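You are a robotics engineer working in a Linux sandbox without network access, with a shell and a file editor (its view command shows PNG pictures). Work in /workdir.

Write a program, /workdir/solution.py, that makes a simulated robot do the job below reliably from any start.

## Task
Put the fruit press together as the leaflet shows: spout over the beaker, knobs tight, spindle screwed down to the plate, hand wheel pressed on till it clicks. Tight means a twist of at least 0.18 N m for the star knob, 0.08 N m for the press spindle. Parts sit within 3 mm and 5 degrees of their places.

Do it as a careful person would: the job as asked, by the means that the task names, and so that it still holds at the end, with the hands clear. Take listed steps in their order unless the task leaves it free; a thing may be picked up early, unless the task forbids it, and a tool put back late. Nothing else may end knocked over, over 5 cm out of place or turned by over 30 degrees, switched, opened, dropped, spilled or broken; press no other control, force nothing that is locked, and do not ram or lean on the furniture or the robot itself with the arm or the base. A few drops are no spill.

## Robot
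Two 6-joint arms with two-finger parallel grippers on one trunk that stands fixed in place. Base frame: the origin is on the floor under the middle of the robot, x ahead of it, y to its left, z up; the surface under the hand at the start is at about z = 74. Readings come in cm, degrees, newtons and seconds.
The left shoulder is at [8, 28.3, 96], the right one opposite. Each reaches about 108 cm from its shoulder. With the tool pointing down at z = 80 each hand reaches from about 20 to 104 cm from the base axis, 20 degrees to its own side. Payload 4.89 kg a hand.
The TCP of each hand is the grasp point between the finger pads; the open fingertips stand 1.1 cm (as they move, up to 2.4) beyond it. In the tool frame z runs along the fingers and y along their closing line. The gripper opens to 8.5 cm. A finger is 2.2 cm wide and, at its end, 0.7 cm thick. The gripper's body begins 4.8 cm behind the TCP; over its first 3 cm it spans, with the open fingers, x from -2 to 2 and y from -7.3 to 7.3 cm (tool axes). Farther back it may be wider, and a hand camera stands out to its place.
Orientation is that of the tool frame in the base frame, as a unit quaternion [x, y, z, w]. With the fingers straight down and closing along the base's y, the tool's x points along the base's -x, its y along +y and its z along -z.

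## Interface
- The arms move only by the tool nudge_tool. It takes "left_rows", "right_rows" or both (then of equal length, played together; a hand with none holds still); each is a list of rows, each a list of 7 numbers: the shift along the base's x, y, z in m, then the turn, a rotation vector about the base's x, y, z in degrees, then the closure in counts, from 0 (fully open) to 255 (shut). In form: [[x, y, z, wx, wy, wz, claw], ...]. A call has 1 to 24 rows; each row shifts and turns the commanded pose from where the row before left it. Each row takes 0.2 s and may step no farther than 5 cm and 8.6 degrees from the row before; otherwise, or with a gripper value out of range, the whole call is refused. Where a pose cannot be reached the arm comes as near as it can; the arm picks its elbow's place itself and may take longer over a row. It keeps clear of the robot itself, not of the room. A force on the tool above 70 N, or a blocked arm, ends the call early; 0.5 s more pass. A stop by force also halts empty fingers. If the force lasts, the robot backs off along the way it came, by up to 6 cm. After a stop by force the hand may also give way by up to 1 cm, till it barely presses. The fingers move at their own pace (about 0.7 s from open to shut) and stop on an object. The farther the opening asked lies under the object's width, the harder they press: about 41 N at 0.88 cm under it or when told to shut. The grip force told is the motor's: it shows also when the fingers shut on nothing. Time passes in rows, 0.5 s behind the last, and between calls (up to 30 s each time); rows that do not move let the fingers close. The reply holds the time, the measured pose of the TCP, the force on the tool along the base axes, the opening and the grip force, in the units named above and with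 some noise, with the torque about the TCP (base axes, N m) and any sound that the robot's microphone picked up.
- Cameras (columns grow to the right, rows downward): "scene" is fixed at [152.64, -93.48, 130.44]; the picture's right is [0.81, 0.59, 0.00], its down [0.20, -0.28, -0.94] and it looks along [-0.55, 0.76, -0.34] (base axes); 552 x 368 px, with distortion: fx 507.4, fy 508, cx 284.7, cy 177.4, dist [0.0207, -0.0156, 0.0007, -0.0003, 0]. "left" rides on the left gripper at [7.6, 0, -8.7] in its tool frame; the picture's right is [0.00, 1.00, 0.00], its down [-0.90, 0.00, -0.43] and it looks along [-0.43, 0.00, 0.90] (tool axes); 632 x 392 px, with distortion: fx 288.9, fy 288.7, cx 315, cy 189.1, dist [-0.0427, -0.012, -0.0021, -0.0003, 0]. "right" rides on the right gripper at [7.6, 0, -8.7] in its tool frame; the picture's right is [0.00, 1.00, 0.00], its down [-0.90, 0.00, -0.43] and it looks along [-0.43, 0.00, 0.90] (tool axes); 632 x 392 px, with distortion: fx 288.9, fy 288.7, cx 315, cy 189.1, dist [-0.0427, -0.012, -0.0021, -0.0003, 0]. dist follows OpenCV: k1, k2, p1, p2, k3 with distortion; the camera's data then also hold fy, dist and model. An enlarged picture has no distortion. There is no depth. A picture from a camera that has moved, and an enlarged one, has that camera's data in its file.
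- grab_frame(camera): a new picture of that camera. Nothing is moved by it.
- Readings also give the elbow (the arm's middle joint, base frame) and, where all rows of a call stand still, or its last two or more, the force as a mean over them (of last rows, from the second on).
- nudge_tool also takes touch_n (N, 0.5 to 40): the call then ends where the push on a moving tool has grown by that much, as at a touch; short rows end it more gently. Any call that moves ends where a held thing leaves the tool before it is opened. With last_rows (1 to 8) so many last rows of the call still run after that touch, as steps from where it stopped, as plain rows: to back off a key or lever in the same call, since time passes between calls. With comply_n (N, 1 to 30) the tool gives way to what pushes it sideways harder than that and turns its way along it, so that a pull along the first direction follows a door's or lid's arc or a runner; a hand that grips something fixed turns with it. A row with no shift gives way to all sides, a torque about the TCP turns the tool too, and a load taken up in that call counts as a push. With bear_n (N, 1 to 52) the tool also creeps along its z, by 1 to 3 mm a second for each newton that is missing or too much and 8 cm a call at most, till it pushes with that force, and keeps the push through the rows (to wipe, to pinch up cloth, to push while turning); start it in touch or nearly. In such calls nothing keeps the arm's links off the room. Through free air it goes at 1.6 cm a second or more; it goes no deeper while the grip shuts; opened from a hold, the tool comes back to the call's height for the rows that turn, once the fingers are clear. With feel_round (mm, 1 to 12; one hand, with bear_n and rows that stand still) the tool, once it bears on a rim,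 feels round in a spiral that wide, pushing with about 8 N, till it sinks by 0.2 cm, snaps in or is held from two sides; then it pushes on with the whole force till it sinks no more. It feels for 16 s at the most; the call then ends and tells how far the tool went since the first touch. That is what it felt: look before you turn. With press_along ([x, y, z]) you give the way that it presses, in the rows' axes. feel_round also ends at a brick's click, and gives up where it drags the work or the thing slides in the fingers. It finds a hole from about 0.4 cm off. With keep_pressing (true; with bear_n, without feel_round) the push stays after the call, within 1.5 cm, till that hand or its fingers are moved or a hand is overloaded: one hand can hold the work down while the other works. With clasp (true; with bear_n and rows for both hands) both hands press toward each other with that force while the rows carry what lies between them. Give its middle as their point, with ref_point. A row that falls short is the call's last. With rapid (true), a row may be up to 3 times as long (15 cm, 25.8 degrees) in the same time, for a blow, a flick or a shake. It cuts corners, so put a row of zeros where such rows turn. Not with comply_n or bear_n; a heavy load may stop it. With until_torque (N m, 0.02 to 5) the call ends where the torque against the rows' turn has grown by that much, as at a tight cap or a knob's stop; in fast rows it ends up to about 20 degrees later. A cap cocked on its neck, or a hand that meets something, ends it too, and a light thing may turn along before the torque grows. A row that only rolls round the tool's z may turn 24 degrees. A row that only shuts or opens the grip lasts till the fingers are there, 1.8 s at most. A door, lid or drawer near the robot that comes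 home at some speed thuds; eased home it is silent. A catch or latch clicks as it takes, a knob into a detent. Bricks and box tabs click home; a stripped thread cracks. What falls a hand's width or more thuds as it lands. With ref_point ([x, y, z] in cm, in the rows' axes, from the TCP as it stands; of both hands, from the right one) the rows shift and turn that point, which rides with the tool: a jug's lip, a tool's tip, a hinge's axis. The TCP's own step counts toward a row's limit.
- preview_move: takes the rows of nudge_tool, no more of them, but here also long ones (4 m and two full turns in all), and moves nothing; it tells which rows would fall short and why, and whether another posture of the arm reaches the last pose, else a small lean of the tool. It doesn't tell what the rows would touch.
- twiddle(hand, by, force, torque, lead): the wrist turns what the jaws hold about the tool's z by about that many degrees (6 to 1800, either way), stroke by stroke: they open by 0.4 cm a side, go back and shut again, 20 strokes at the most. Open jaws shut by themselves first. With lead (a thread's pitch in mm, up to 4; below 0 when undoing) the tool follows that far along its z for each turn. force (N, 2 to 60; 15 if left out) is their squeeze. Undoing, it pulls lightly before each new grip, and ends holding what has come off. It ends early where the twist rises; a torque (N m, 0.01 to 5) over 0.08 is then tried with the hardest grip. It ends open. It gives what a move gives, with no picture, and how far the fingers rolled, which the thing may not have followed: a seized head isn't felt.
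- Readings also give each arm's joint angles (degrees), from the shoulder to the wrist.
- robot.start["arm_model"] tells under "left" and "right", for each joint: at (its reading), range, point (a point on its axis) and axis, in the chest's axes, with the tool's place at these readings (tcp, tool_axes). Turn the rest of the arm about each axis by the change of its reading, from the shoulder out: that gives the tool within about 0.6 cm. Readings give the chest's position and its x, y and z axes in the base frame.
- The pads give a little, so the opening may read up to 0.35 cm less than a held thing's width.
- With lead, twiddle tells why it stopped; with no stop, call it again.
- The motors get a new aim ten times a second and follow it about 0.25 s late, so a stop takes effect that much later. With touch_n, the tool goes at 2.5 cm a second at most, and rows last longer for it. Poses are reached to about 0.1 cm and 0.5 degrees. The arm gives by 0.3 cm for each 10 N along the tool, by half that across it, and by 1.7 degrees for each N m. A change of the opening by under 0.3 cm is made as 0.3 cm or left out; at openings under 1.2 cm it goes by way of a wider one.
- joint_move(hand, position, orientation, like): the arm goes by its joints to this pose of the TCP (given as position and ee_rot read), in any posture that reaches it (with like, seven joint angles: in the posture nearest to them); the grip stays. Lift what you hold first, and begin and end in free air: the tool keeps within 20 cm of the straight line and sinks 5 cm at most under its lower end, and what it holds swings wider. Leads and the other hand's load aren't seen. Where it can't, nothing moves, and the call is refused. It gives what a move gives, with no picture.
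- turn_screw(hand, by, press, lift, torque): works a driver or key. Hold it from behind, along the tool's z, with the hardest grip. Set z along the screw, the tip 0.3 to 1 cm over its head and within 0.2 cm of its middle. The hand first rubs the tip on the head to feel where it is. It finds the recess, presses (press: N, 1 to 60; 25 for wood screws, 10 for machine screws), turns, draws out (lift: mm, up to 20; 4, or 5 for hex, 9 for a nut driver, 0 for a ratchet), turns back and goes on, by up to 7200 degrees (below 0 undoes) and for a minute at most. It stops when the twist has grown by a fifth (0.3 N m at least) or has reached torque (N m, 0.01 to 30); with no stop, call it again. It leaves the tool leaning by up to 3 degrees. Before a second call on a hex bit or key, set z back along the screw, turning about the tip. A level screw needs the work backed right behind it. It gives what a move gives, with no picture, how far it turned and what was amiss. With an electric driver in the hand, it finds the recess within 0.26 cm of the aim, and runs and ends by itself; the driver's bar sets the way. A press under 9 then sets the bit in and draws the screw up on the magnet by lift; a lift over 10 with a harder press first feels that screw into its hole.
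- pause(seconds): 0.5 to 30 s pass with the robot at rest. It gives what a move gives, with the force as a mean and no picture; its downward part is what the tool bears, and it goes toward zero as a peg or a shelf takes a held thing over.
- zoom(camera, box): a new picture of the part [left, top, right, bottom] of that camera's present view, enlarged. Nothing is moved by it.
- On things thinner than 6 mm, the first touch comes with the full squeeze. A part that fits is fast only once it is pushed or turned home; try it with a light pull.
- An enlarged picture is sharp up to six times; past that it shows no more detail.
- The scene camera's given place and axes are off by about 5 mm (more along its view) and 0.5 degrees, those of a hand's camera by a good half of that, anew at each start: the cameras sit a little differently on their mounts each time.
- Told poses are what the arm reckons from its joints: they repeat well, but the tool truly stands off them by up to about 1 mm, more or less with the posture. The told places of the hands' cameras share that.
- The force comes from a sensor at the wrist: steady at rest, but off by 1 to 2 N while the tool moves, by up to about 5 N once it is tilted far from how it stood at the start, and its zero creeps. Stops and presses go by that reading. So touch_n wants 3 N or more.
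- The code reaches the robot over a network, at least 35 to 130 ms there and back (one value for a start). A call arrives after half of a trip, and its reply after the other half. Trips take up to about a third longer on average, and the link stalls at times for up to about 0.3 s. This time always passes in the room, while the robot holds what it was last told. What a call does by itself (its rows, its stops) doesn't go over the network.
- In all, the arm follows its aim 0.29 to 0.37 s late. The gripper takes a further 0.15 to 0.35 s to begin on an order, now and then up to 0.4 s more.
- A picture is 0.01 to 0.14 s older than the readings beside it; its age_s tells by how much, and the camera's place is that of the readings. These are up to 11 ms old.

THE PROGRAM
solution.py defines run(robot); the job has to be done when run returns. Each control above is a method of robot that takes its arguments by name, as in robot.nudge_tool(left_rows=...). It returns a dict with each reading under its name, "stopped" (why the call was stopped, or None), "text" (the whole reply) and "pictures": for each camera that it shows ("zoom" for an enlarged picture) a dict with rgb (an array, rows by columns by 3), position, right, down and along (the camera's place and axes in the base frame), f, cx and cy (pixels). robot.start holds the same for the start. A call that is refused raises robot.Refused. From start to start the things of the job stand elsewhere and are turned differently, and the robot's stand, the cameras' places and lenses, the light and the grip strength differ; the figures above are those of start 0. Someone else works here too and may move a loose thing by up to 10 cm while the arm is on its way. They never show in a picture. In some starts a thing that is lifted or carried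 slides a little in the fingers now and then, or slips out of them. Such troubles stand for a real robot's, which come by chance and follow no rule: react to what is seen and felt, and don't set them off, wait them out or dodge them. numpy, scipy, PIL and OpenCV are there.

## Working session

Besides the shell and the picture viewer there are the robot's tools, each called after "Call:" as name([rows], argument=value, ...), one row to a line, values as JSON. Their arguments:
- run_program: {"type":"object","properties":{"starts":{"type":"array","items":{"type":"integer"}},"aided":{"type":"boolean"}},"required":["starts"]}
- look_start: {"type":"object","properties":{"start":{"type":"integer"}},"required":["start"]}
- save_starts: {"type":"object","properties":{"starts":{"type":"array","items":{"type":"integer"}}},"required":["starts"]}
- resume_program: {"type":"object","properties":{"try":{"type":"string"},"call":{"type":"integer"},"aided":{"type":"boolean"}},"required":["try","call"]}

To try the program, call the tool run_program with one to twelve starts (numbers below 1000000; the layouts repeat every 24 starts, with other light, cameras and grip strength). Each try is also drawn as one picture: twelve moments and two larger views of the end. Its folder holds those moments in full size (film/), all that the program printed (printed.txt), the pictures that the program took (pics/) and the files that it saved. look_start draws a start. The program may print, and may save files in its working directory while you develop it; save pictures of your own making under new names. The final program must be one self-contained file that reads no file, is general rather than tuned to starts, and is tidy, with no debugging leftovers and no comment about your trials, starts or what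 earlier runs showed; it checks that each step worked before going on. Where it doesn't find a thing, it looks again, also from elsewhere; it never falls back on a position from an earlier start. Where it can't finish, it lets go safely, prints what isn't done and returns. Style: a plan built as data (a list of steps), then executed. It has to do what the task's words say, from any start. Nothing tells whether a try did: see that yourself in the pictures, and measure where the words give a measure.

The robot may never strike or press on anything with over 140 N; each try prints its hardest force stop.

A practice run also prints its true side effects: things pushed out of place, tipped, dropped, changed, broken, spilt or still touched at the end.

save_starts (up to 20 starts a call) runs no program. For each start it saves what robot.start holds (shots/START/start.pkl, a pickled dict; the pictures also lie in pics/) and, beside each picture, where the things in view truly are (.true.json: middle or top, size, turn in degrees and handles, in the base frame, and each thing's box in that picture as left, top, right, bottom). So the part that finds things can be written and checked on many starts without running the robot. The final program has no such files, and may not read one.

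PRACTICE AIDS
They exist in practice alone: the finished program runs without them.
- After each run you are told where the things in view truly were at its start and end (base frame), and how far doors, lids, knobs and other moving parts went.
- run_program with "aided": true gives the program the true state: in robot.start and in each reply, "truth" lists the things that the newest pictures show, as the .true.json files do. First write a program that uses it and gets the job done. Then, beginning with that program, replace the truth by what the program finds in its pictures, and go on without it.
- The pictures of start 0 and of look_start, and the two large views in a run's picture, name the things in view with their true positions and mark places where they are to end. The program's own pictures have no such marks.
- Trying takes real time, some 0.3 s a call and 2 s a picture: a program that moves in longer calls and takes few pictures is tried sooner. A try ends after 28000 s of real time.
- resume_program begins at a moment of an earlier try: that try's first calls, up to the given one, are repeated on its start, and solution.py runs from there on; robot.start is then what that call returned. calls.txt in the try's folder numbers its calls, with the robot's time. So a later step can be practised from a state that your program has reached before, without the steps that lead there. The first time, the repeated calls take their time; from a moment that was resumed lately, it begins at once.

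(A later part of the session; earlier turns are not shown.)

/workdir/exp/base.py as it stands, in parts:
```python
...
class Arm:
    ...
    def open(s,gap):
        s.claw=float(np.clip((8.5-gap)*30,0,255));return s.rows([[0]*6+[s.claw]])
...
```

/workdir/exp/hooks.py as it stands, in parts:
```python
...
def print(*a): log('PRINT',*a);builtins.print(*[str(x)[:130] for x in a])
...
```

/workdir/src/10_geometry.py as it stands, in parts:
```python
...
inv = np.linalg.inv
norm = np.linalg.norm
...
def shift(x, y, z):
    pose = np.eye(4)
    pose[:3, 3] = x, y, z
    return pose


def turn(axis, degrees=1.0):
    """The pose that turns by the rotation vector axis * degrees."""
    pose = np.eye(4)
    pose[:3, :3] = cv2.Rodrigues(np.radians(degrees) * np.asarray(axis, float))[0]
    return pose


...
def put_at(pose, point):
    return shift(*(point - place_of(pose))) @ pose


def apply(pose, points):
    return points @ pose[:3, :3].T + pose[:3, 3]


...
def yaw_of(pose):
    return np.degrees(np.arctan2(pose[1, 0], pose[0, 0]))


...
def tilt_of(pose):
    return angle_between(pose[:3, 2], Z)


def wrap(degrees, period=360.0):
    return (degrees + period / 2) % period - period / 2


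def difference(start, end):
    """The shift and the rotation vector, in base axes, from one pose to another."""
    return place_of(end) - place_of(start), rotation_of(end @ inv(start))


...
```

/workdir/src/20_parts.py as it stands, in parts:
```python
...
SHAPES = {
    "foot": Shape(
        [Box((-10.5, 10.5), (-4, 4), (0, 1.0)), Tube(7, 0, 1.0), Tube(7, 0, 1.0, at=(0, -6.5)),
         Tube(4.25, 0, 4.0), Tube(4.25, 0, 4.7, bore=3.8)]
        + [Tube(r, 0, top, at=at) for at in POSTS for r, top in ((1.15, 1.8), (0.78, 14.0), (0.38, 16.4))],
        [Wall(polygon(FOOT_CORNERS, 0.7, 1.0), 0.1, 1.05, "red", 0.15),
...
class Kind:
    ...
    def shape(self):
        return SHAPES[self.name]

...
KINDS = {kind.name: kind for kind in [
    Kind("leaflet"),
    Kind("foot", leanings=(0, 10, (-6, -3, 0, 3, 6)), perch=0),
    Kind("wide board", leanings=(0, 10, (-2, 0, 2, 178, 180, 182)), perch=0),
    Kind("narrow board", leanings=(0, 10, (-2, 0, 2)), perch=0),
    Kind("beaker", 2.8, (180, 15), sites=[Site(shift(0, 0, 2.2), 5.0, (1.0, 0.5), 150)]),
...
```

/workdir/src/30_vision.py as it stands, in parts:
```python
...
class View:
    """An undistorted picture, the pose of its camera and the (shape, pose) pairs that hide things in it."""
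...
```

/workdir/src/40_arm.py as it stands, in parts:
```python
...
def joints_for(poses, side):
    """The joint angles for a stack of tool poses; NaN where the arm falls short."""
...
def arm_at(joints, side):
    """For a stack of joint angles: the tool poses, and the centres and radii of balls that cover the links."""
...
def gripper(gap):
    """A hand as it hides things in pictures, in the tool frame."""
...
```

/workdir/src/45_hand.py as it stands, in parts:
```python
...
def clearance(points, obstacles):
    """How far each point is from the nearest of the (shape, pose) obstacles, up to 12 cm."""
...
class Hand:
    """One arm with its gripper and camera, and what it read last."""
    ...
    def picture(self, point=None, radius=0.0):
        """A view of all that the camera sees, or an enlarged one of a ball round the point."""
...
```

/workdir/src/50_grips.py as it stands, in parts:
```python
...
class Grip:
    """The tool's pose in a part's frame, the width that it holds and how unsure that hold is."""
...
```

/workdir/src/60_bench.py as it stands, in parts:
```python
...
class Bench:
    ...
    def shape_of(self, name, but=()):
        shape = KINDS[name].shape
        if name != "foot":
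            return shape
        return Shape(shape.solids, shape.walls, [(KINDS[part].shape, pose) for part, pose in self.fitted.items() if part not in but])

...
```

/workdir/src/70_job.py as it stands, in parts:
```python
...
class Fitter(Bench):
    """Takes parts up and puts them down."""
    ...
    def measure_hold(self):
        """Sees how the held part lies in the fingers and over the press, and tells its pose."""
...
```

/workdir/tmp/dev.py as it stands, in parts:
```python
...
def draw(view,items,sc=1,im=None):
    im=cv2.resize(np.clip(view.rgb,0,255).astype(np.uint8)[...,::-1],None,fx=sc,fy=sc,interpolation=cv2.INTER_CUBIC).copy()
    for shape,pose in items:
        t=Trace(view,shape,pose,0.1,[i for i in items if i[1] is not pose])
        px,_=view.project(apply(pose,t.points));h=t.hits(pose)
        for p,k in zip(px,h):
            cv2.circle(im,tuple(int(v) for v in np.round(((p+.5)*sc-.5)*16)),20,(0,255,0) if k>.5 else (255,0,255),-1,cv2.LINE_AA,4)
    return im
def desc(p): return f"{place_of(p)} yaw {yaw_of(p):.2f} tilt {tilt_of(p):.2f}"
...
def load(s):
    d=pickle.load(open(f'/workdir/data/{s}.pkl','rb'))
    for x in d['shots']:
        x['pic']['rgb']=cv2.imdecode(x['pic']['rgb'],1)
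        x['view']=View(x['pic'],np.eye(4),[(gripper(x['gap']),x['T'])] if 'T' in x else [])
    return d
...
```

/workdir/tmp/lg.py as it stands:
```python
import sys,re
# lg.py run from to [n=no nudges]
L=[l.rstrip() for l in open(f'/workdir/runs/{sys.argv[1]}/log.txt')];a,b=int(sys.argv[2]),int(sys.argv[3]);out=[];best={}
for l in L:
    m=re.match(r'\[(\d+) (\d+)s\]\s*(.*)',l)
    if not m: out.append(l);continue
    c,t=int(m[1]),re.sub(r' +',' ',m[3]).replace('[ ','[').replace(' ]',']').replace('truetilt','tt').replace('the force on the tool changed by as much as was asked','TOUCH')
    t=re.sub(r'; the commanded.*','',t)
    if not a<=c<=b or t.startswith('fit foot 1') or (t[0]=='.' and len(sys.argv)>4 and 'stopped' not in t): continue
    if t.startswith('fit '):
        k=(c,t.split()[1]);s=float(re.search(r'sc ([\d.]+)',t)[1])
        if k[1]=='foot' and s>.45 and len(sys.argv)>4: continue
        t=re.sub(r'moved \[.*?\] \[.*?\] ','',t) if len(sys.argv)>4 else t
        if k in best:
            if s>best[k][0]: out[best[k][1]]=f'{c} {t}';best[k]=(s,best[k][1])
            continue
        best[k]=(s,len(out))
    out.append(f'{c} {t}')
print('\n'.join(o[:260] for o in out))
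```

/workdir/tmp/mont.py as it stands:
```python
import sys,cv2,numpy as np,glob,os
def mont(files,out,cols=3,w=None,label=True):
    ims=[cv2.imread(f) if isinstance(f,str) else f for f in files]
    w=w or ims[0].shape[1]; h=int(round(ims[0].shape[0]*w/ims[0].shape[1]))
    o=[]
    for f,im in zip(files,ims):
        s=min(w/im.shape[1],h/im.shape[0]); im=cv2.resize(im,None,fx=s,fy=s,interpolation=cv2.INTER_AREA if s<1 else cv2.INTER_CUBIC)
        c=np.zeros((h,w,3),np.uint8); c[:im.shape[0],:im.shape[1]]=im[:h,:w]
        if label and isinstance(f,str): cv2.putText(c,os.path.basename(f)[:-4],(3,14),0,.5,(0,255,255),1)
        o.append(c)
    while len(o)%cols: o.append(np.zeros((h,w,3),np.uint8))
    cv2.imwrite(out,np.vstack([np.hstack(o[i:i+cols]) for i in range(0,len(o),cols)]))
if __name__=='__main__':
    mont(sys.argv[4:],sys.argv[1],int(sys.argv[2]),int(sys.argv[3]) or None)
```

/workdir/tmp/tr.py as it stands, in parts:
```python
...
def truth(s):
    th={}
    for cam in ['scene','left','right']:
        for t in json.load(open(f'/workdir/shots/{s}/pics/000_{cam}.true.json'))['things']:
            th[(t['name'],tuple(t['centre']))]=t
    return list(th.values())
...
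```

```bash
cd /workdir && python tmp/lg.py 021_start20 114 131 | cut -c1-170; echo; python tmp/lg.py 021_start17 154 204 | cut -c1-170; grep -h calibrate runs/021*/log.txt | tr -s ' '
```

```text
116 . l 15 [96.89 18.71 87.64] g 8.51 0 F [1.2 -0.6 -0.8] M [0.12 0.09 0.19] q 41.8 -164.3
117 settle beaker sc 0.86 [107.04 28.96 74.02] y11.6 t0.0 ERR [0.04 0.06 0.02] tt 0
118 ===== fit the beaker real 449 cpu 94
118 fetch beaker
118 pick beaker cost 18.7 side 1 pitch 45 w 5.0 gc 2.5
120 . l 24 [102.58 30.54 89.08] g 6.42 0 F [-0.1 0.7 -0.6] M [-0.1 -0.04 -0.06] q 56.1 -17.2
121 . l 4 [102.57 30.5 80.9] g 6.42 0 F [0.1 0.8 0.2] M [-0.1 0.03 -0.08] q 55.9 -16.9
122 fit beaker 1 sc 0.70 moved [-0.02 0.06 -0.01] [0.15 0.22 0.02] ERR [0.03 0.12 0.01] tt 0
123 . l 6 {'touch_n': 4} [105.98 29.35 77.58] g 6.42 0 F [-0.7 1. -0.1] M [-0.12 -0.06 -0.05] q 42.9 -16.4 the left upper arm leant on something, up to 18 N
124 . l 1 [106.02 29.3 77.58] g 5.02 40 F [-0.3 2.2 3.3] M [-0.21 -0.02 -0.1] q 42.8 -16.7 the left upper arm leant on something, up to 19 N
125 . l 4 [106.04 29.3 81.37] g 5.02 40 F [-0.2 0.9 -1.] M [-0.1 -0.09 -0.08] q 43.9 -16.7
125 carry
127 . l 16 [89.82 1.95 83.51] g 5.02 39 F [-0.5 1.7 1.4] M [-0.01 -0.04 0.03] q 42.4 -81.2
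128 . l 1 [89.83 1.95 83.54] g 5.02 39 F [-0.7 1.5 1.4] M [-0.01 -0.06 0.04] q 42.4 -81.2
130 fit foot 2 sc 0.58 moved [-0. -0.01 -0.] [-0. 0. 0.14] ERR [0.16 -0.16 0.] tt 0 dyaw -0.1
130 fit beaker 2 sc 0.67 moved [0.03 0.07 -0.08] [0.54 0.16 0.09] ERR [0.04 -0.08 -0.05] tt 1
131 . l 1 [89.78 2.1 83.53] g 5.02 40 F [-0.8 1.8 1.3] M [-0.04 -0.07 0.07] q 44.7 -81.5

154 . l 24 [102.54 37.89 87.33] g 6.43 0 F [1.1 1.8 0.3] M [-0.18 0.14 -0.16] q 53.0 105.0
155 . l 11 [101.91 40.54 81.05] g 6.43 0 F [2.2 1.7 -0.1] M [-0.17 0.19 -0.22] q 59.5 160.3
156 fit beaker 1 sc 0.81 moved [-0.07 -0.01 0.] [-0.01 -0.04 0.] ERR [0.01 0. 0.19] tt 0
157 . l 5 {'touch_n': 4} [105.24 39.55 77.52] g 6.43 0 F [1.7 2.6 0.7] M [-0.24 0.22 -0.3] q 48.0 161.2
158 . l 1 [105.22 39.52 77.52] g 4.96 41 F [2.4 2.2 0.] M [-0.21 0.23 -0.27] q 48.1 161.2
159 . l 4 [105.23 39.56 81.54] g 4.96 41 F [1.4 2.3 -0.3] M [-0.23 0.1 -0.26] q 49.2 161.2
159 carry
161 . l 14 [83.19 15.03 83.5] g 4.96 41 F [0.6 0.4 0.2] M [-0.09 0.08 -0.06] q 79.2 105.5
162 . l 1 [83.19 15.03 83.51] g 4.96 40 F [0.5 0.5 0.2] M [-0.1 0.07 -0.05] q 79.1 105.5
164 fit foot 2 sc 0.53 moved [0.03 0.16 0.02] [0. 0. 0.17] ERR [-0.2 0.3 0.03] tt 0 dyaw 0.8
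164 fit beaker 2 sc 0.60 moved [0. -0.29 -0.06] [-4.31 -1.14 -0.05] ERR [-0.03 0.08 0.15] tt 0
165 . l 1 [83.19 15.05 83.44] g 4.96 41 F [0.7 0.3 0.7] M [-0.03 0.1 -0.08] q 80.1 105.3
166 . l 4 {'touch_n': 6} [83.26 15.16 79.47] g 4.96 41 F [1. 0.7 0.1] M [-0.13 0.11 -0.11] q 80.0 105.2
166 lower
167 . l 1 [83.28 15.17 79.5] g 4.96 41 F [0.7 0.6 0.2] M [-0.11 0.07 -0.08] q 79.9 105.1
169 fit foot 2 sc 0.49 moved [-0.01 -0.03 0.01] [0. 0. -0.11] ERR [-0.21 0.27 0.01] tt 0 dyaw 0.6
169 fit beaker 2 sc 0.61 moved [-0.08 0.05 -0.02] [0.3 0.32 0.18] ERR [-0.1 0.16 0.17] tt 3
170 . l 1 {'touch_n': 6} [83.33 15.12 79.5] g 4.96 40 F [0.8 0.6 0.7] M [-0.05 0.11 -0.1] q 79.8 105.2
171 . l 8 {'touch_n': 4} [83.34 15.09 78.73] g 4.96 41 F [0.6 0.2 1.3] M [-0.07 0.1 -0.08] q 79.7 105.2 stopped in row 7 (left hand): TOUCH
172 . l 2 {'bear_n': 8, 'feel_round': 4, 'press_along': [0, 0, -1]} [83.41 15.3 78.62] g 4.96 41 F [0. 2.8 6.2] M [-0.04 0.2 -0.12] q 81.6 110.9 the left tool went since 
172 let_go
173 . l 1 [83.41 15.29 78.62] g 6.43 0 F [0.7 1.1 0.4] M [-0.13 0.08 -0.1] q 81.7 111.0
174 . l 4 [82.26 18.78 81.55] g 6.43 0 F [1.5 0.8 -0.3] M [-0.19 0.12 -0.17] q 85.5 107.0
174 check
175 . l 1 [82.27 18.77 81.55] g 6.43 0 F [1.3 0.4 0.] M [-0.12 0.12 -0.15] q 85.5 106.9
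177 fit foot 2 sc 0.50 moved [0.03 0.05 0.01] [0. -0. -0.23] ERR [-0.27 0.23 0.01] tt 0 dyaw 0.4
177 fit beaker 2 sc 0.61 moved [0.01 0.07 0.11] [1.04 0.63 2.79] ERR [-0.23 -0.09 0.11] tt 0
178 ===== fit the pan real 606 cpu 100
178 fetch pan
178 pick pan cost 1.0 side -1 pitch 0 w 0.45 gc 0.0
180 . l 24 [83.13 34.37 108.27] g 8.53 0 F [1.2 0.7 0.3] M [-0.11 0.13 -0.13] q 62.8 -87.1
181 . l 7 [80.73 37.74 114.1] g 8.53 0 F [0.8 0.2 0.2] M [-0.08 0.1 -0.08] q 57.3 -139.6
183 . r 24 [68.32 -14.81 89.8] g 1.84 0 F [0.1 0.3 1.] M [-0.03 0.01 0.02] q 86.6 97.1
184 . r 4 [67.37 -14.48 83.43] g 1.84 0 F [0.4 0.3 0.] M [-0.03 0.03 0.02] q 91.3 105.9
185 fit pan 1 sc 0.84 moved [0.03 -0.04 -0.01] [-0.04 -0.18 1.16] ERR [-0.27 0.1 0.04] tt 0 dyaw 0.9
186 . r 5 {'touch_n': 4} [67.41 -14.51 78.52] g 1.84 0 F [-0.1 0.5 0.3] M [-0.07 -0.02 0.02] q 92.9 105.9
187 . r 1 [67.41 -14.52 78.53] g 0.48 39 F [-0.4 -0.1 1.1] M [-0.09 -0.01 -0.03] q 92.9 106.0
188 . r 4 [67.35 -14.48 82.45] g 0.48 39 F [-0.1 0.3 -2.2] M [-0.02 0.13 0.] q 91.5 105.9
188 carry
190 . r 17 [83.05 -2.38 96.01] g 0.48 38 F [-0.1 0.6 -2.5] M [-0.22 -0.02 0.01] q 27.3 19.7
191 . r 1 [83.06 -2.4 96.03] g 0.48 38 F [0. 0.3 -2.4] M [-0.2 0. 0.] q 27.3 19.7
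193 fit foot 2 sc 0.54 moved [0.3 -0.08 -0.] [-0. -0. -0.08] ERR [0.04 0.15 -0.] tt 0 dyaw 0.3
193 fit pan 2 sc 0.58 moved [-0.01 -0.06 -0.01] [-0.55 -0.35 -1.] ERR [-0.16 0.12 0.01] tt 1 dyaw -2.4
194 . r 1 [83.26 -2.5 95.9] g 0.48 38 F [-0.1 0.7 -2.1] M [-0.24 -0.02 0.] q 27.5 22.8
195 . r 13 {'touch_n': 6} [83.3 -2.52 83.6] g 0.48 38 F [0.7 -0.1 -2.1] M [-0.12 0.1 0.01] q 40.5 22.7
195 lower
196 . r 1 [83.3 -2.52 83.6] g 0.48 38 F [0.5 0.1 -2.] M [-0.15 0.07 0.] q 40.5 22.7
198 fit foot 2 sc 0.49 moved [0.03 -0.02 0.] [-0. -0. -0.] ERR [0.06 0.13 0.] tt 0 dyaw 0.3
198 fit pan 2 sc 0.57 moved [-0. -0.04 0.02] [-0.43 0.14 -0.74] ERR [-0.07 0.1 0.06] tt 0 dyaw -2.3
199 . r 1 {'touch_n': 6} [83.36 -2.46 83.51] g 0.48 38 F [-0.2 0.1 -2.4] M [-0.16 -0.01 0.01] q 40.8 22.2
200 . r 9 {'touch_n': 4} [83.34 -2.52 82.68] g 0.44 39 F [-1.1 0.2 -1.3] M [-0.18 -0.06 0.06] q 41.0 22.1 stopped in row 7 (right hand): TOUCH
201 . r 2 {'bear_n': 8, 'feel_round': 4, 'press_along': [0, 0, -1]} [83.22 -2.85 82.14] g 0.44 38 F [-1. -2.3 5.3] M [-0.05 0.09 0.18] q 43.8 21.1 the right tool went sin
201 let_go
202 . r 1 [83.2 -2.85 82.18] g 1.88 0 F [0.3 0.2 0.1] M [-0.02 0.03 0.01] q 43.6 21.3
203 . r 4 [83.15 -2.97 86.8] g 1.88 0 F [0.2 -0.1 -0.2] M [0.03 0. 0.] q 40.9 21.2
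203 check
204 . r 1 [83.17 -2.95 86.77] g 1.88 0 F [0. 0.1 -0.1] M [0. -0.01 0.] q 40.8 21.2
[44 96s] calibrate [-0.43 -0.08 -0.62] [-0.14 -0. -0.01] ERR [-0.04 0.13 -0.02] truetilt 0 dyaw -0.1 0.68
[63 132s] calibrate [-0.04 0.27 0.01] [-0.06 0.11 0.31] ERR [0.14 0.09 0.01] truetilt 0 dyaw -0.5 0.61
[47 99s] calibrate [ 0.11 0.11 -0. ] [ 0.03 -0.11 -0.19] ERR [0.19 0.04 0.02] truetilt 0 dyaw 0.0 0.72
[65 131s] calibrate [ 0.19 -0.04 0.18] [-0.09 -0.19 0.04] ERR [ 0.02 -0.09 0.01] truetilt 0 dyaw -0.1 0.72
[47 96s] calibrate [ 0.02 -0.04 0.06] [-0.09 -0.16 -0.26] ERR [ 0.05 0.1 -0.02] truetilt 0 dyaw 0.2 0.69
[65 127s] calibrate [-0.16 -0.1 -0.04] [-0.05 0.1 0.05] ERR [ 0.13 -0.15 0.03] truetilt 0 dyaw 0.1 0.66
[43 88s] calibrate [-0.02 0.12 0.16] [-0.14 0.1 -0.26] ERR [ 0.19 0.05 -0. ] truetilt 0 dyaw 0.4 0.65
[61 118s] calibrate [ 0.16 -0.24 -0.37] [ 0.06 0.09 -0.37] ERR [-0.22 0.13 0.01] truetilt 0 dyaw 0.6 0.74
[43 88s] calibrate [ 0.54 -0.11 -0.34] [-0.27 0.2 -0.03] ERR [ 0.03 -0.11 -0.02] truetilt 0 dyaw -0.2 0.67
[61 118s] calibrate [0.05 0.21 0.14] [ 0.02 -0.12 0.14] ERR [-0.16 -0.06 0.02] truetilt 0 dyaw -0.0 0.7
[43 87s] calibrate [ 0.13 0.31 -0.22] [0.07 0.19 0.03] ERR [ 0.02 0.04 -0.01] truetilt 0 dyaw -0.0 0.73
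[61 118s] calibrate [-0.06 0.07 0.1 ] [-0.05 -0.1 -0.07] ERR [ 0.16 -0.16 0.01] truetilt 0 dyaw -0.2 0.72
[46 95s] calibrate [-0.13 -0.06 0.13] [ 0.37 -0.1 -0.02] ERR [-0.03 0.1 0. ] truetilt 0 dyaw 0.2 0.7
[64 124s] calibrate [ 0.2 -0.06 -0.2 ] [ 0.12 -0.21 -0.06] ERR [ 0.01 0.05 -0.01] truetilt 0 dyaw -0.0 0.71
[44 89s] calibrate [0.24 0.08 0.65] [-0.18 0.2 -0.01] ERR [ 0. 0.02 -0.01] truetilt 0 dyaw -0.0 0.64
[62 119s] calibrate [-0.14 0.39 -0.3 ] [-0.2 -0.18 -0.03] ERR [0.15 0.09 0.03] truetilt 0 dyaw -0.0 0.67
```

```bash
cd /workdir && grep -o "^\[[0-9]* .*leant.*" runs/0*/log.txt | sed 's/ g .* q / q /' | tr -s ' ' | cut -c1-200; grep -h -o -E "q [-0-9.]+ [-0-9.]+ .+" runs/0*/log.txt | sed -E 's/^q [-0-9.]+ [-0-9.]+ //; s/[-0-9.]+/N/g' | cut -c1-110 | sort | uniq -c; ls runs/021_start20 | grep -v -E '^(o|v|state)[0-9]'; sed -n '123p' runs/021_start20/calls.txt | cut -c1-300
cat > tmp/st.py <<'E'
from dev import *
class FakeRobot:
    pass
def state(run,call,kind='v'):
    f=max(f for f in glob.glob(f'/workdir/runs/{run}/{kind}*.pkl') if int(f[-8:-4])<=int(call))
    S=pickle.load(open(f,'rb'));F=Fitter.__new__(Fitter);F.hands={}
    for s,h in S['hands'].items():
        H=Hand.__new__(Hand);vars(H).update(h);F.hands[s]=H
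    F.places,F.fitted,F.held,F.calibrated,F.fast=S['places'],S['fitted'],S['held'],S['calibrated'],S.get('fast',set())
    F.grip=S['grip'] and Grip(**S['grip']);F.hand=F.hands.get(S['side']);F.shunned=[];F.truth=S.get('truth')
    if 'pic' in S:
        H=[h for h in F.hands.values() if h.name==S['cam']][0];F.cam=H
        F.view=View(dict(S['pic'],rgb=cv2.imdecode(S['pic']['rgb'],1)),H.mount,[(gripper(H.gap),H.pose)])
    return F
E
cd tmp; python - <<'E'
from st import *
F=state('021_start20',122);print(desc(F.places['leaflet']),F.truth['leaflet'])
T=put_at(F.hands[1].pose,np.array([105.98,29.35,77.58]));q=joints_for(T[None],1);print(q)
_,c,r=arm_at(q,1);d=clearance(c[0],[(SHAPES['leaflet'],F.places['leaflet'])])-r
for i in np.argsort(d)[:6]: print(i,c[0,i],r[i],d[i])
E
```

```text
runs/021_start20/log.txt:[123 232s] . l 6 {'touch_n': 4} [105.98 29.35 77.58] q 42.9 -16.4 the left upper arm leant on something, up to 18 N
runs/021_start20/log.txt:[124 234s] . l 1 [106.02 29.3 77.58] q 42.8 -16.7 the left upper arm leant on something, up to 19 N
      1 heard: snap
      5 heard: thud
      1 heard: thud, thud
     68 stopped in row N (left hand): the force on the tool changed by as much as was asked; the commanded pose now li
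      1 stopped in row N (left hand): the held thing left the tool; the commanded pose is now the measured one
      7 stopped in row N (left hand): the torque grew by the amount asked; the commanded pose is now the measured one
     29 stopped in row N (right hand): the force on the tool changed by as much as was asked; the commanded pose now l
      1 stopped in row N (right hand): the held thing left the tool; the commanded pose is now the measured one
      2 stopped in row N (right hand): the torque grew by the amount asked; the commanded pose is now the measured one
      1 the left tool went since the first touch: [N, N, N]
     11 the left tool went since the first touch: [N, N, N] stopped in row N (left hand): it sank and bears again, or 
      2 the left upper arm leant on something, up to N N
      1 the right tool went since the first touch: [N, N, N]
      1 the right tool went since the first touch: [N, N, N] stopped in row N (right hand): it sank and bears again, o
calls.txt
film
film.png
log.txt
pics
printed.txt
solution.py
123 232.0 s nudge_tool
[53.6  2.4 74. ] yaw 92.00 tilt 0.00 [{'name': 'fruit press leaflet', 'centre': [54.0, 2.5, 87.3], 'size': [42.0, 19.3, 26.5], 'yaw': 93.0, 'tilt': 0, 'foot_top_z': [74.0, 100.5]}]
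[[ -4.291  75.611  42.846 161.173  73.94  -16.166]]
6 [ 48.305  28.377 106.562] 6.2 0.7734184069009791
5 [ 48.054  31.718 106.562] 5.6 3.9470675819872802
4 [ 43.949  31.41  105.505] 5.6 4.265068141505507
7 [ 47.887  33.945 106.562] 6.2 5.287438093457916
9 [ 47.051  45.08  106.562] 6.2 5.8
8 [ 47.469  39.512 106.562] 6.2 5.8
```

```bash
cd /workdir; grep -E "=====|settle (knob|pan)" runs/021_start4/log.txt | sed -n '1,12p' | cut -c1-140; grep -E "=====|settle pan" runs/021_start10/log.txt | head -5| cut -c1-140; python tmp/lg.py 021_start17 376 405 | cut -c1-150 | grep -v "fit foot"; cat tmp/plan.py
```

```text
[3 1s] ===== find the parts real 3 cpu 0
[68 129s]   settle pan sc 0.81 [ 65.61 -19.63  74.78] y84.5 t0.2 ERR [0.1  0.12 0.03] truetilt 0 dyaw 0.5
[106 200s]   settle knob sc 0.77 [90.16 29.37 75.64] y82.0 t88.1 ERR [-0.09  0.05 -0.03] truetilt 90
[112 211s]   settle knob sc 0.80 [79.74 14.81 74.55] y10.1 t43.9 ERR [-0.05  0.08 -0.09] truetilt 44
[119 222s] ===== fit the beaker real 465 cpu 92
[147 255s] ===== fit the pan real 518 cpu 95
[173 303s] ===== fit the basket real 596 cpu 108
[198 341s] ===== fit the plate real 660 cpu 113
[224 381s] ===== fit the beam real 723 cpu 117
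[248 415s] ===== fit the first knob real 782 cpu 122
[249 417s] ===== fit the first knob real 787 cpu 124
[278 460s]   settle knob sc 0.84 [90.18 29.39 75.61] y83.8 t88.8 ERR [-0.07  0.06 -0.07] truetilt 90
[3 1s] ===== find the parts real 2 cpu 0
[71 139s]   settle pan sc 0.75 [ 79.75 -33.92  74.59] y142.6 t9.4 ERR [-0.08 -0.09 -0.07] truetilt 10 dyaw 0.6
[123 239s] ===== fit the beaker real 482 cpu 89
[148 278s] ===== fit the pan real 545 cpu 92
[149 282s] ===== fit the pan real 550 cpu 94
376 fit knob 2 sc 0.63 moved [0.01 -0.01 -0.] [0.09 -0.29 -0.4] ERR [-0.29 0.03 0.18] tt 8
377 . l 1 {'touch_n': 6} [75.07 6.31 93.8] g 3.4 41 F [0.5 0.5 0.7] M [-0.06 0.09 0.] q 68.4 23.7
378 . l 9 {'touch_n': 4} [75.1 6.3 93.21] g 3.4 40 F [0.3 0.4 1.4] M [-0.02 0.09 0.] q 68.8 23.7 stopped in row 6 (left hand): TOUCH
379 . l 2 {'bear_n': 8, 'feel_round': 4, 'press_along': [0, 0, -1]} [74.91 6.01 92.92] g 3.4 41 F [-0.2 0.1 1.7] M [-0.02 0.08 0.02] q 68.5 24.0 the l
379 let_go
380 . l 1 [74.91 6. 92.92] g 4.88 0 F [0.1 0. 0.6] M [0.01 0.05 0.01] q 68.5 24.0
381 . l 4 [74.44 5.85 97.88] g 4.88 0 F [0.4 0.3 -0.1] M [-0.05 0.07 -0.01] q 65.2 24.2
381 check
382 . l 1 [74.46 5.87 97.85] g 4.88 0 F [0.8 0.5 0.2] M [-0.07 0.13 0.] q 65.2 24.2
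384 fit knob 2 sc 0.47 moved [-0.03 -0.3 0.14] [-2.57 -2.34 0.46] ERR [-0.13 0.06 0.09] tt 0
384 PRINT fit the first knob: the first knob sits 0.34 cm and 3 degrees off its place
385 ===== fit the first knob real 1280 cpu 172
385 recover
385 fetch first knob
385 pick first knob cost 0.4 side 1 pitch 0 w 3.5 gc 0.0
387 . l 4 [74.58 6.44 98.08] g 4.88 0 F [0.5 -0.4 0.5] M [0.04 0.08 0.] q 63.4 -0.7
388 fit knob 1 sc 0.43 moved [0.14 0.04 -0.] [-0. 0.01 0.11] ERR [0.01 0.1 0.09] tt 0
389 . l 5 {'touch_n': 4} [74.73 6.13 93.12] g 4.88 0 F [0.3 0.1 0.5] M [-0.01 0.06 0.01] q 66.7 -0.2
390 . l 1 [74.74 6.15 93.13] g 3.44 41 F [0.6 0.6 1.] M [0.1 0.03 0.01] q 66.7 -0.2
391 . l 4 [74.77 6.13 97.14] g 3.44 41 F [0. -0.1 -0.1] M [0. 0.01 0.01] q 63.1 -0.3
391 carry
393 . l 5 [74.69 6.24 95.97] g 3.44 41 F [0.2 -0.2 0.2] M [0.03 0.04 0.01] q 60.8 24.2
394 . l 1 [74.69 6.24 95.97] g 3.44 41 F [0.5 -0.3 0.4] M [0.04 0.08 0.01] q 60.8 24.1
396 fit knob 2 sc 0.67 moved [-0.04 -0.04 -0.01] [-0.2 1.82 0.62] ERR [-0.26 -0.01 0.33] tt 3
397 . l 3 [74.61 6.32 95.96] g 3.44 41 F [0.6 0.9 -0.5] M [-0.12 0.09 -0.01] q 70.6 25.2
398 . l 3 {'touch_n': 6} [74.37 6.28 93.83] g 3.4 41 F [0.4 0.7 0.3] M [-0.09 0.07 -0.01] q 72.6 25.3
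398 lower
399 . l 1 [74.37 6.28 93.83] g 3.4 41 F [0.8 0.8 0.4] M [-0.1 0.13 -0.01] q 72.6 25.2
401 fit knob 2 sc 0.68 moved [0.04 -0.04 0.03] [-0.1 0.7 0.26] ERR [-0.25 -0.06 0.34] tt 7
402 . l 1 {'touch_n': 6} [74.52 6.26 93.84] g 3.4 41 F [0.5 -0.1 0.6] M [0.03 0.12 0.01] q 73.0 25.3
403 . l 9 {'touch_n': 4} [74.47 6.27 93.39] g 3.4 40 F [0.5 0.2 0.6] M [-0.03 0.08 0.] q 73.3 25.2 stopped in row 6 (left hand): TOUCH
404 . l 2 {'bear_n': 8, 'feel_round': 4, 'press_along': [0, 0, -1]} [74.37 5.93 93.22] g 3.4 41 F [2.4 -0.1 1.2] M [-0.03 0.21 0.] q 73.3 25.8 the lef
405 . l 1 [74.34 5.93 94.22] g 3.4 41 F [0.7 0.2 0.3] M [-0.01 0.13 0.] q 72.6 25.8
405 lower
from dev import *
from multiprocessing import Pool
R=pickle.load(open('/workdir/data/fits.pkl','rb'))
SEATS=[('beaker',(0,-10,1.2),4),('pan',(0,0,4.3),13.5),('basket',(0,0,5.4),4),('plate',(0,0,10),5),('beam',(0,0,14),5),('knob',(8.5,0,16.1),3),('knob',(-8.5,0,16.1),3),('spindle',(0,0,14.4),4),('wheel',(0,0,20.4),4)]
LN=sum([[n]*c for n,c in [('upper',6),('elbow',4),('fore',14),('cuff',6),('wlink',5),('wrist',4)]],[])
def why(k,st,names):
    out=[]
    for sd in (1,-1):
        best=(-99,'ik')
        for g in grips_of(k):
            T=st.poses@g.pose;stg=[(T,g.width+PLAY),(T,g.width),(backed(T),g.width+PLAY),(shift(0,0,st.rise)@T,g.width)]
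            J=np.array([joints_for(a,sd) for a,_ in stg])
            for i in np.flatnonzero(np.isfinite(J).all((0,2))):
                w=(99,'')
                for j,(_,gap) in zip(J[:,i],stg):
                    P,L,r=arm_at(j[None],sd);b=hand_balls(gap);pts=np.r_[apply(P[0],b[:,:3]),L[0]];r=np.r_[b[:,3],r];like=np.r_[b[:,4],np.full(len(LN),2.5)]
                    for nm,(sh,po) in zip(names,st.obstacles):
                        d=sh.distance(apply(inv(po),pts))-r;m=(d-.15*like).argmin()
                        w=min(w,(round(float((d-.15*like)[m]),1),f"{nm}/{LN[m-len(b)] if m>=len(b) else 'hand z%.0f'%b[m,2]} lean {180-tilt_of(T[i]):.0f}"))
                best=max(best,w)
        out.append(best)
    return out
def one(s):
    if s in STARTS: TT=true_things(load(s));parts=[(r['n'],r['pose']) for r in R if r['s']==s]
    else:
        tr={}
        for f in glob.glob(f'/workdir/shots/{s}/pics/*.true.json'):
            for t in json.load(open(f))['things']:
                if t['name'] in KIND: tr[t['name'],tuple(t['centre'])]=t
        TT=true_things(dict(truth=tr.values()));parts=[(n,put_at(p,np.r_[p[:2,3],max(p[2,3],74.8) if t['tilt'] else p[2,3]])) for n,p,t in TT if KINDS[n].sites and t['tilt']<25]
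    fix=[(n,p) for n,p,_ in TT if not KINDS[n].sites];foot=dict(fix).get('foot',shift(70,0,74));lane=abs(dict(fix).get('wide board',shift(0,25,0))[1,3])+34
    ROOM=Shape([Box((-99, 200), (-99, 99), (0, TABLE)), Box((-99, 200), (lane, 99), (0, 104)), Box((-99, 200), (-99, -lane), (0, 104))])
    o=[];t0=time.time()
    for n,at,rise in SEATS:
        k=KINDS[n];seat=foot@shift(*at);I=[i for i,q in enumerate(parts) if q[0]==n]
        if I:
            p=squared(k,parts.pop(I[0])[1]);obs=[(ROOM,np.eye(4))]+[(SHAPES[a],b) for a,b in fix+parts]
            c,side,g,src=vars(best_transfer(k,Station(p@k.turns,LIFT,obs),Station(seat@k.turns,rise,obs,watched=True))).values()
            if g is None:
                nm=['room']+[a for a,b in fix+parts]
                if len(sys.argv)>1: print(s,n,place_of(p).round(0)[:2],place_of(seat).round(0)[:2],'grips',why(k,Station(p@k.turns,LIFT,obs),nm),'=>',why(k,Station(seat@k.turns,rise,obs),nm))
            o.append(f"{n[:4]} NONE" if g is None else f"{n[:2]} {c:.0f}{'L' if side>0 else 'R'}{180-tilt_of(g.pose):.0f}"+('*' if g.cost>2.9 else ''))
        if n in('knob','spindle','wheel'):
            st=k.sites[0];T=seat@st.pose@DOWN@shift(0,0,st.depths[0]-fingertip(st.width)-3)
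            o.append('['+''.join('LR'[i] for i,sd in enumerate((1,-1)) if np.isfinite(joints_for(T@k.turns,sd)).any())+']')
        fix.append((n,seat@shift(0,0,{'knob':-.75,'spindle':-1.1}.get(n,0))))
    return f"{s} {' '.join(o)} {time.time()-t0:.0f}s"
if __name__=='__main__':
    for r in Pool(2).map(one,[int(a) for a in sys.argv[1:]] or range(24)): print(r)
```

```bash
cd /workdir/tmp && cat > mh.py <<'E'
from st import *
import st,dev,re
from multiprocessing import Pool
MID={'foot':(0,-3.3,8.2),'beaker':(0,0,1.7),'pan':(0,-1.6,1.35),'basket':(0,0,3.5),'plate':(0,0,1.6),'beam':(0,0,.7),'knob':(0,0,1.05),'spindle':(0,0,4.05),'wheel':(0,0,1.4)}
def events(pat):
    ev=[]
    for d in sorted(glob.glob('/workdir/runs/'+pat)):
        cs={int(f[-8:-4]):f for f in glob.glob(d+'/v*.pkl')};last=-99
        for c in sorted(cs):
            if c+1 in cs:
                a,b=(pickle.load(open(cs[k],'rb')) for k in (c,c+1))
                if a['held'] and a['cam']!=b['cam']:
                    if c-last>12: ev.append((os.path.basename(d),a['held'],[]))
                    ev[-1][2].append(c);last=c
    return ev
def setup(run,c):
    F=state(run,c);G=state(run,c+1);F.truth=G.truth
    for h in F.hands.values():
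        h.rest=lambda *a,**k:None
        v=F.view if h is F.cam else G.view
        h.picture=lambda *a,v=v:v
    F.views=[F.view,G.view]
    return F
def one(e):
    run,name,cs=e;grip=None;out=[]
    for c in cs[:2]:
        F=setup(run,c);n=KINDS[name].name
        if grip: F.grip=grip
        try: p=F.measure_hold()
        except Trouble as t: out.append(np.full(6,np.nan));continue
        grip=F.grip;ft=F.truth['foot'][0]
        mine=apply(p,np.array(MID[n]));t=min(F.truth[n],key=lambda t:norm(mine-t['centre']))
        fo=F.places['foot'];dy=wrap(yaw_of(fo)-ft['yaw']);fy=ft['yaw']+np.clip(dy,-.5,.5)*(ft['yaw']%90!=0)*.6
        FT=shift(*ft['centre'])@turn(Z,fy)@shift(*-np.array(MID['foot']))
        err=apply(inv(fo),mine)-apply(inv(FT),np.array(t['centre']))
        out.append(np.r_[err,tilt_of(p)-min(t['tilt'],180-t['tilt']),wrap(yaw_of(inv(fo)@p)-t['yaw']+fy,180) if n in('pan','beam') else 0,0])
    return out
def evaluate(tag,pat='0[12][15]_*',only=None,verbose=False):
    ev=[e for e in events(pat) if not only or KINDS[e[1]].name in only]
    R=Pool(2).map(one,ev);by={}
    for e,r in zip(ev,R):
        by.setdefault(KINDS[e[1]].name,[]).append([r[0],r[-1]])
        if verbose: print(e[0],e[1],e[2][:2],*[x[:5].round(2) for x in r])
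    print(tag)
    for n,v in by.items():
        v=np.array(v);l=norm(v[:,1,:2],axis=1);f=lambda x:'%.2f/%.2f'%(np.sqrt(np.nanmean(x**2)),np.nanmax(abs(x)))
        print(f'  {n:8}',len(v),'nan',int(np.isnan(l).sum()),'lat',f(l),'z',f(v[:,1,2]),'mz %.2f'%np.nanmean(v[:,1,2]),'tilt',f(v[:,:,3]),'yaw',f(v[:,1,4]))
if __name__=='__main__': evaluate('now',only=sys.argv[1:],verbose=len(sys.argv)>1)
E
time python mh.py
```

```text
now
  beaker   12 nan 0 lat 0.14/0.31 z 0.11/0.19 mz 0.03 tilt 1.22/3.77 yaw 0.00/0.00
  pan      14 nan 0 lat 0.53/1.94 z 0.07/0.15 mz -0.01 tilt 0.64/1.88 yaw 18.48/69.03
  basket   9 nan 0 lat 0.10/0.15 z 0.06/0.11 mz 0.04 tilt 0.47/0.95 yaw 0.00/0.00
  plate    9 nan 0 lat 0.13/0.25 z 0.04/0.06 mz -0.00 tilt 0.88/1.98 yaw 0.00/0.00
  beam     9 nan 0 lat 0.15/0.34 z 0.10/0.22 mz 0.09 tilt 1.74/4.85 yaw 0.44/1.09
  knob     26 nan 0 lat 0.16/0.46 z 0.20/0.63 mz -0.03 tilt 2.88/7.41 yaw 0.00/0.00
  spindle  4 nan 0 lat 0.08/0.12 z 0.07/0.12 mz 0.03 tilt 0.57/0.84 yaw 0.00/0.00
  wheel    1 nan 0 lat 0.04/0.04 z 0.03/0.03 mz -0.03 tilt 0.44/0.63 yaw 0.00/0.00
real	2m27.660s
user	4m33.103s
sys	0m1.921s
```

```bash
cd /workdir/tmp && cat > wv.py <<'E'
from mh import *
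ims=[]
for a in sys.argv[1:]:
    run,c=a.split(':');F=setup(run,int(c));p=F.measure_hold()
    row=[]
    for v in F.views:
        it=[(F.shape_of('foot'),F.places['foot']),(KINDS[F.held].shape,p)]
        im=draw(v,it,1.6);o=np.zeros((700,1012,3),np.uint8);h=max(0,(im.shape[0]-700)//2);im=im[h:h+700,:1012];o[:im.shape[0],:im.shape[1]]=im;row.append(o)
        print(a,*difference(v.told@[h for h in F.hands.values() if h.picture() is v][0].mount,v.pose))
    ims.append(np.hstack(row))
cv2.imwrite('m.png',np.vstack(ims))
E
python wv.py 021_start17:375 021_start2:357
```

```text
021_start17:375 [-0.118  0.012 -0.036] [-0.001 -0.033 -0.037]
021_start17:375 [-0.023  0.05  -0.059] [ 0.01  -0.041 -0.001]
021_start2:357 [-0.054 -0.014  0.027] [ 0.054  0.017 -0.093]
021_start2:357 [0.077 0.003 0.053] [-0.017 -0.017 -0.051]
```

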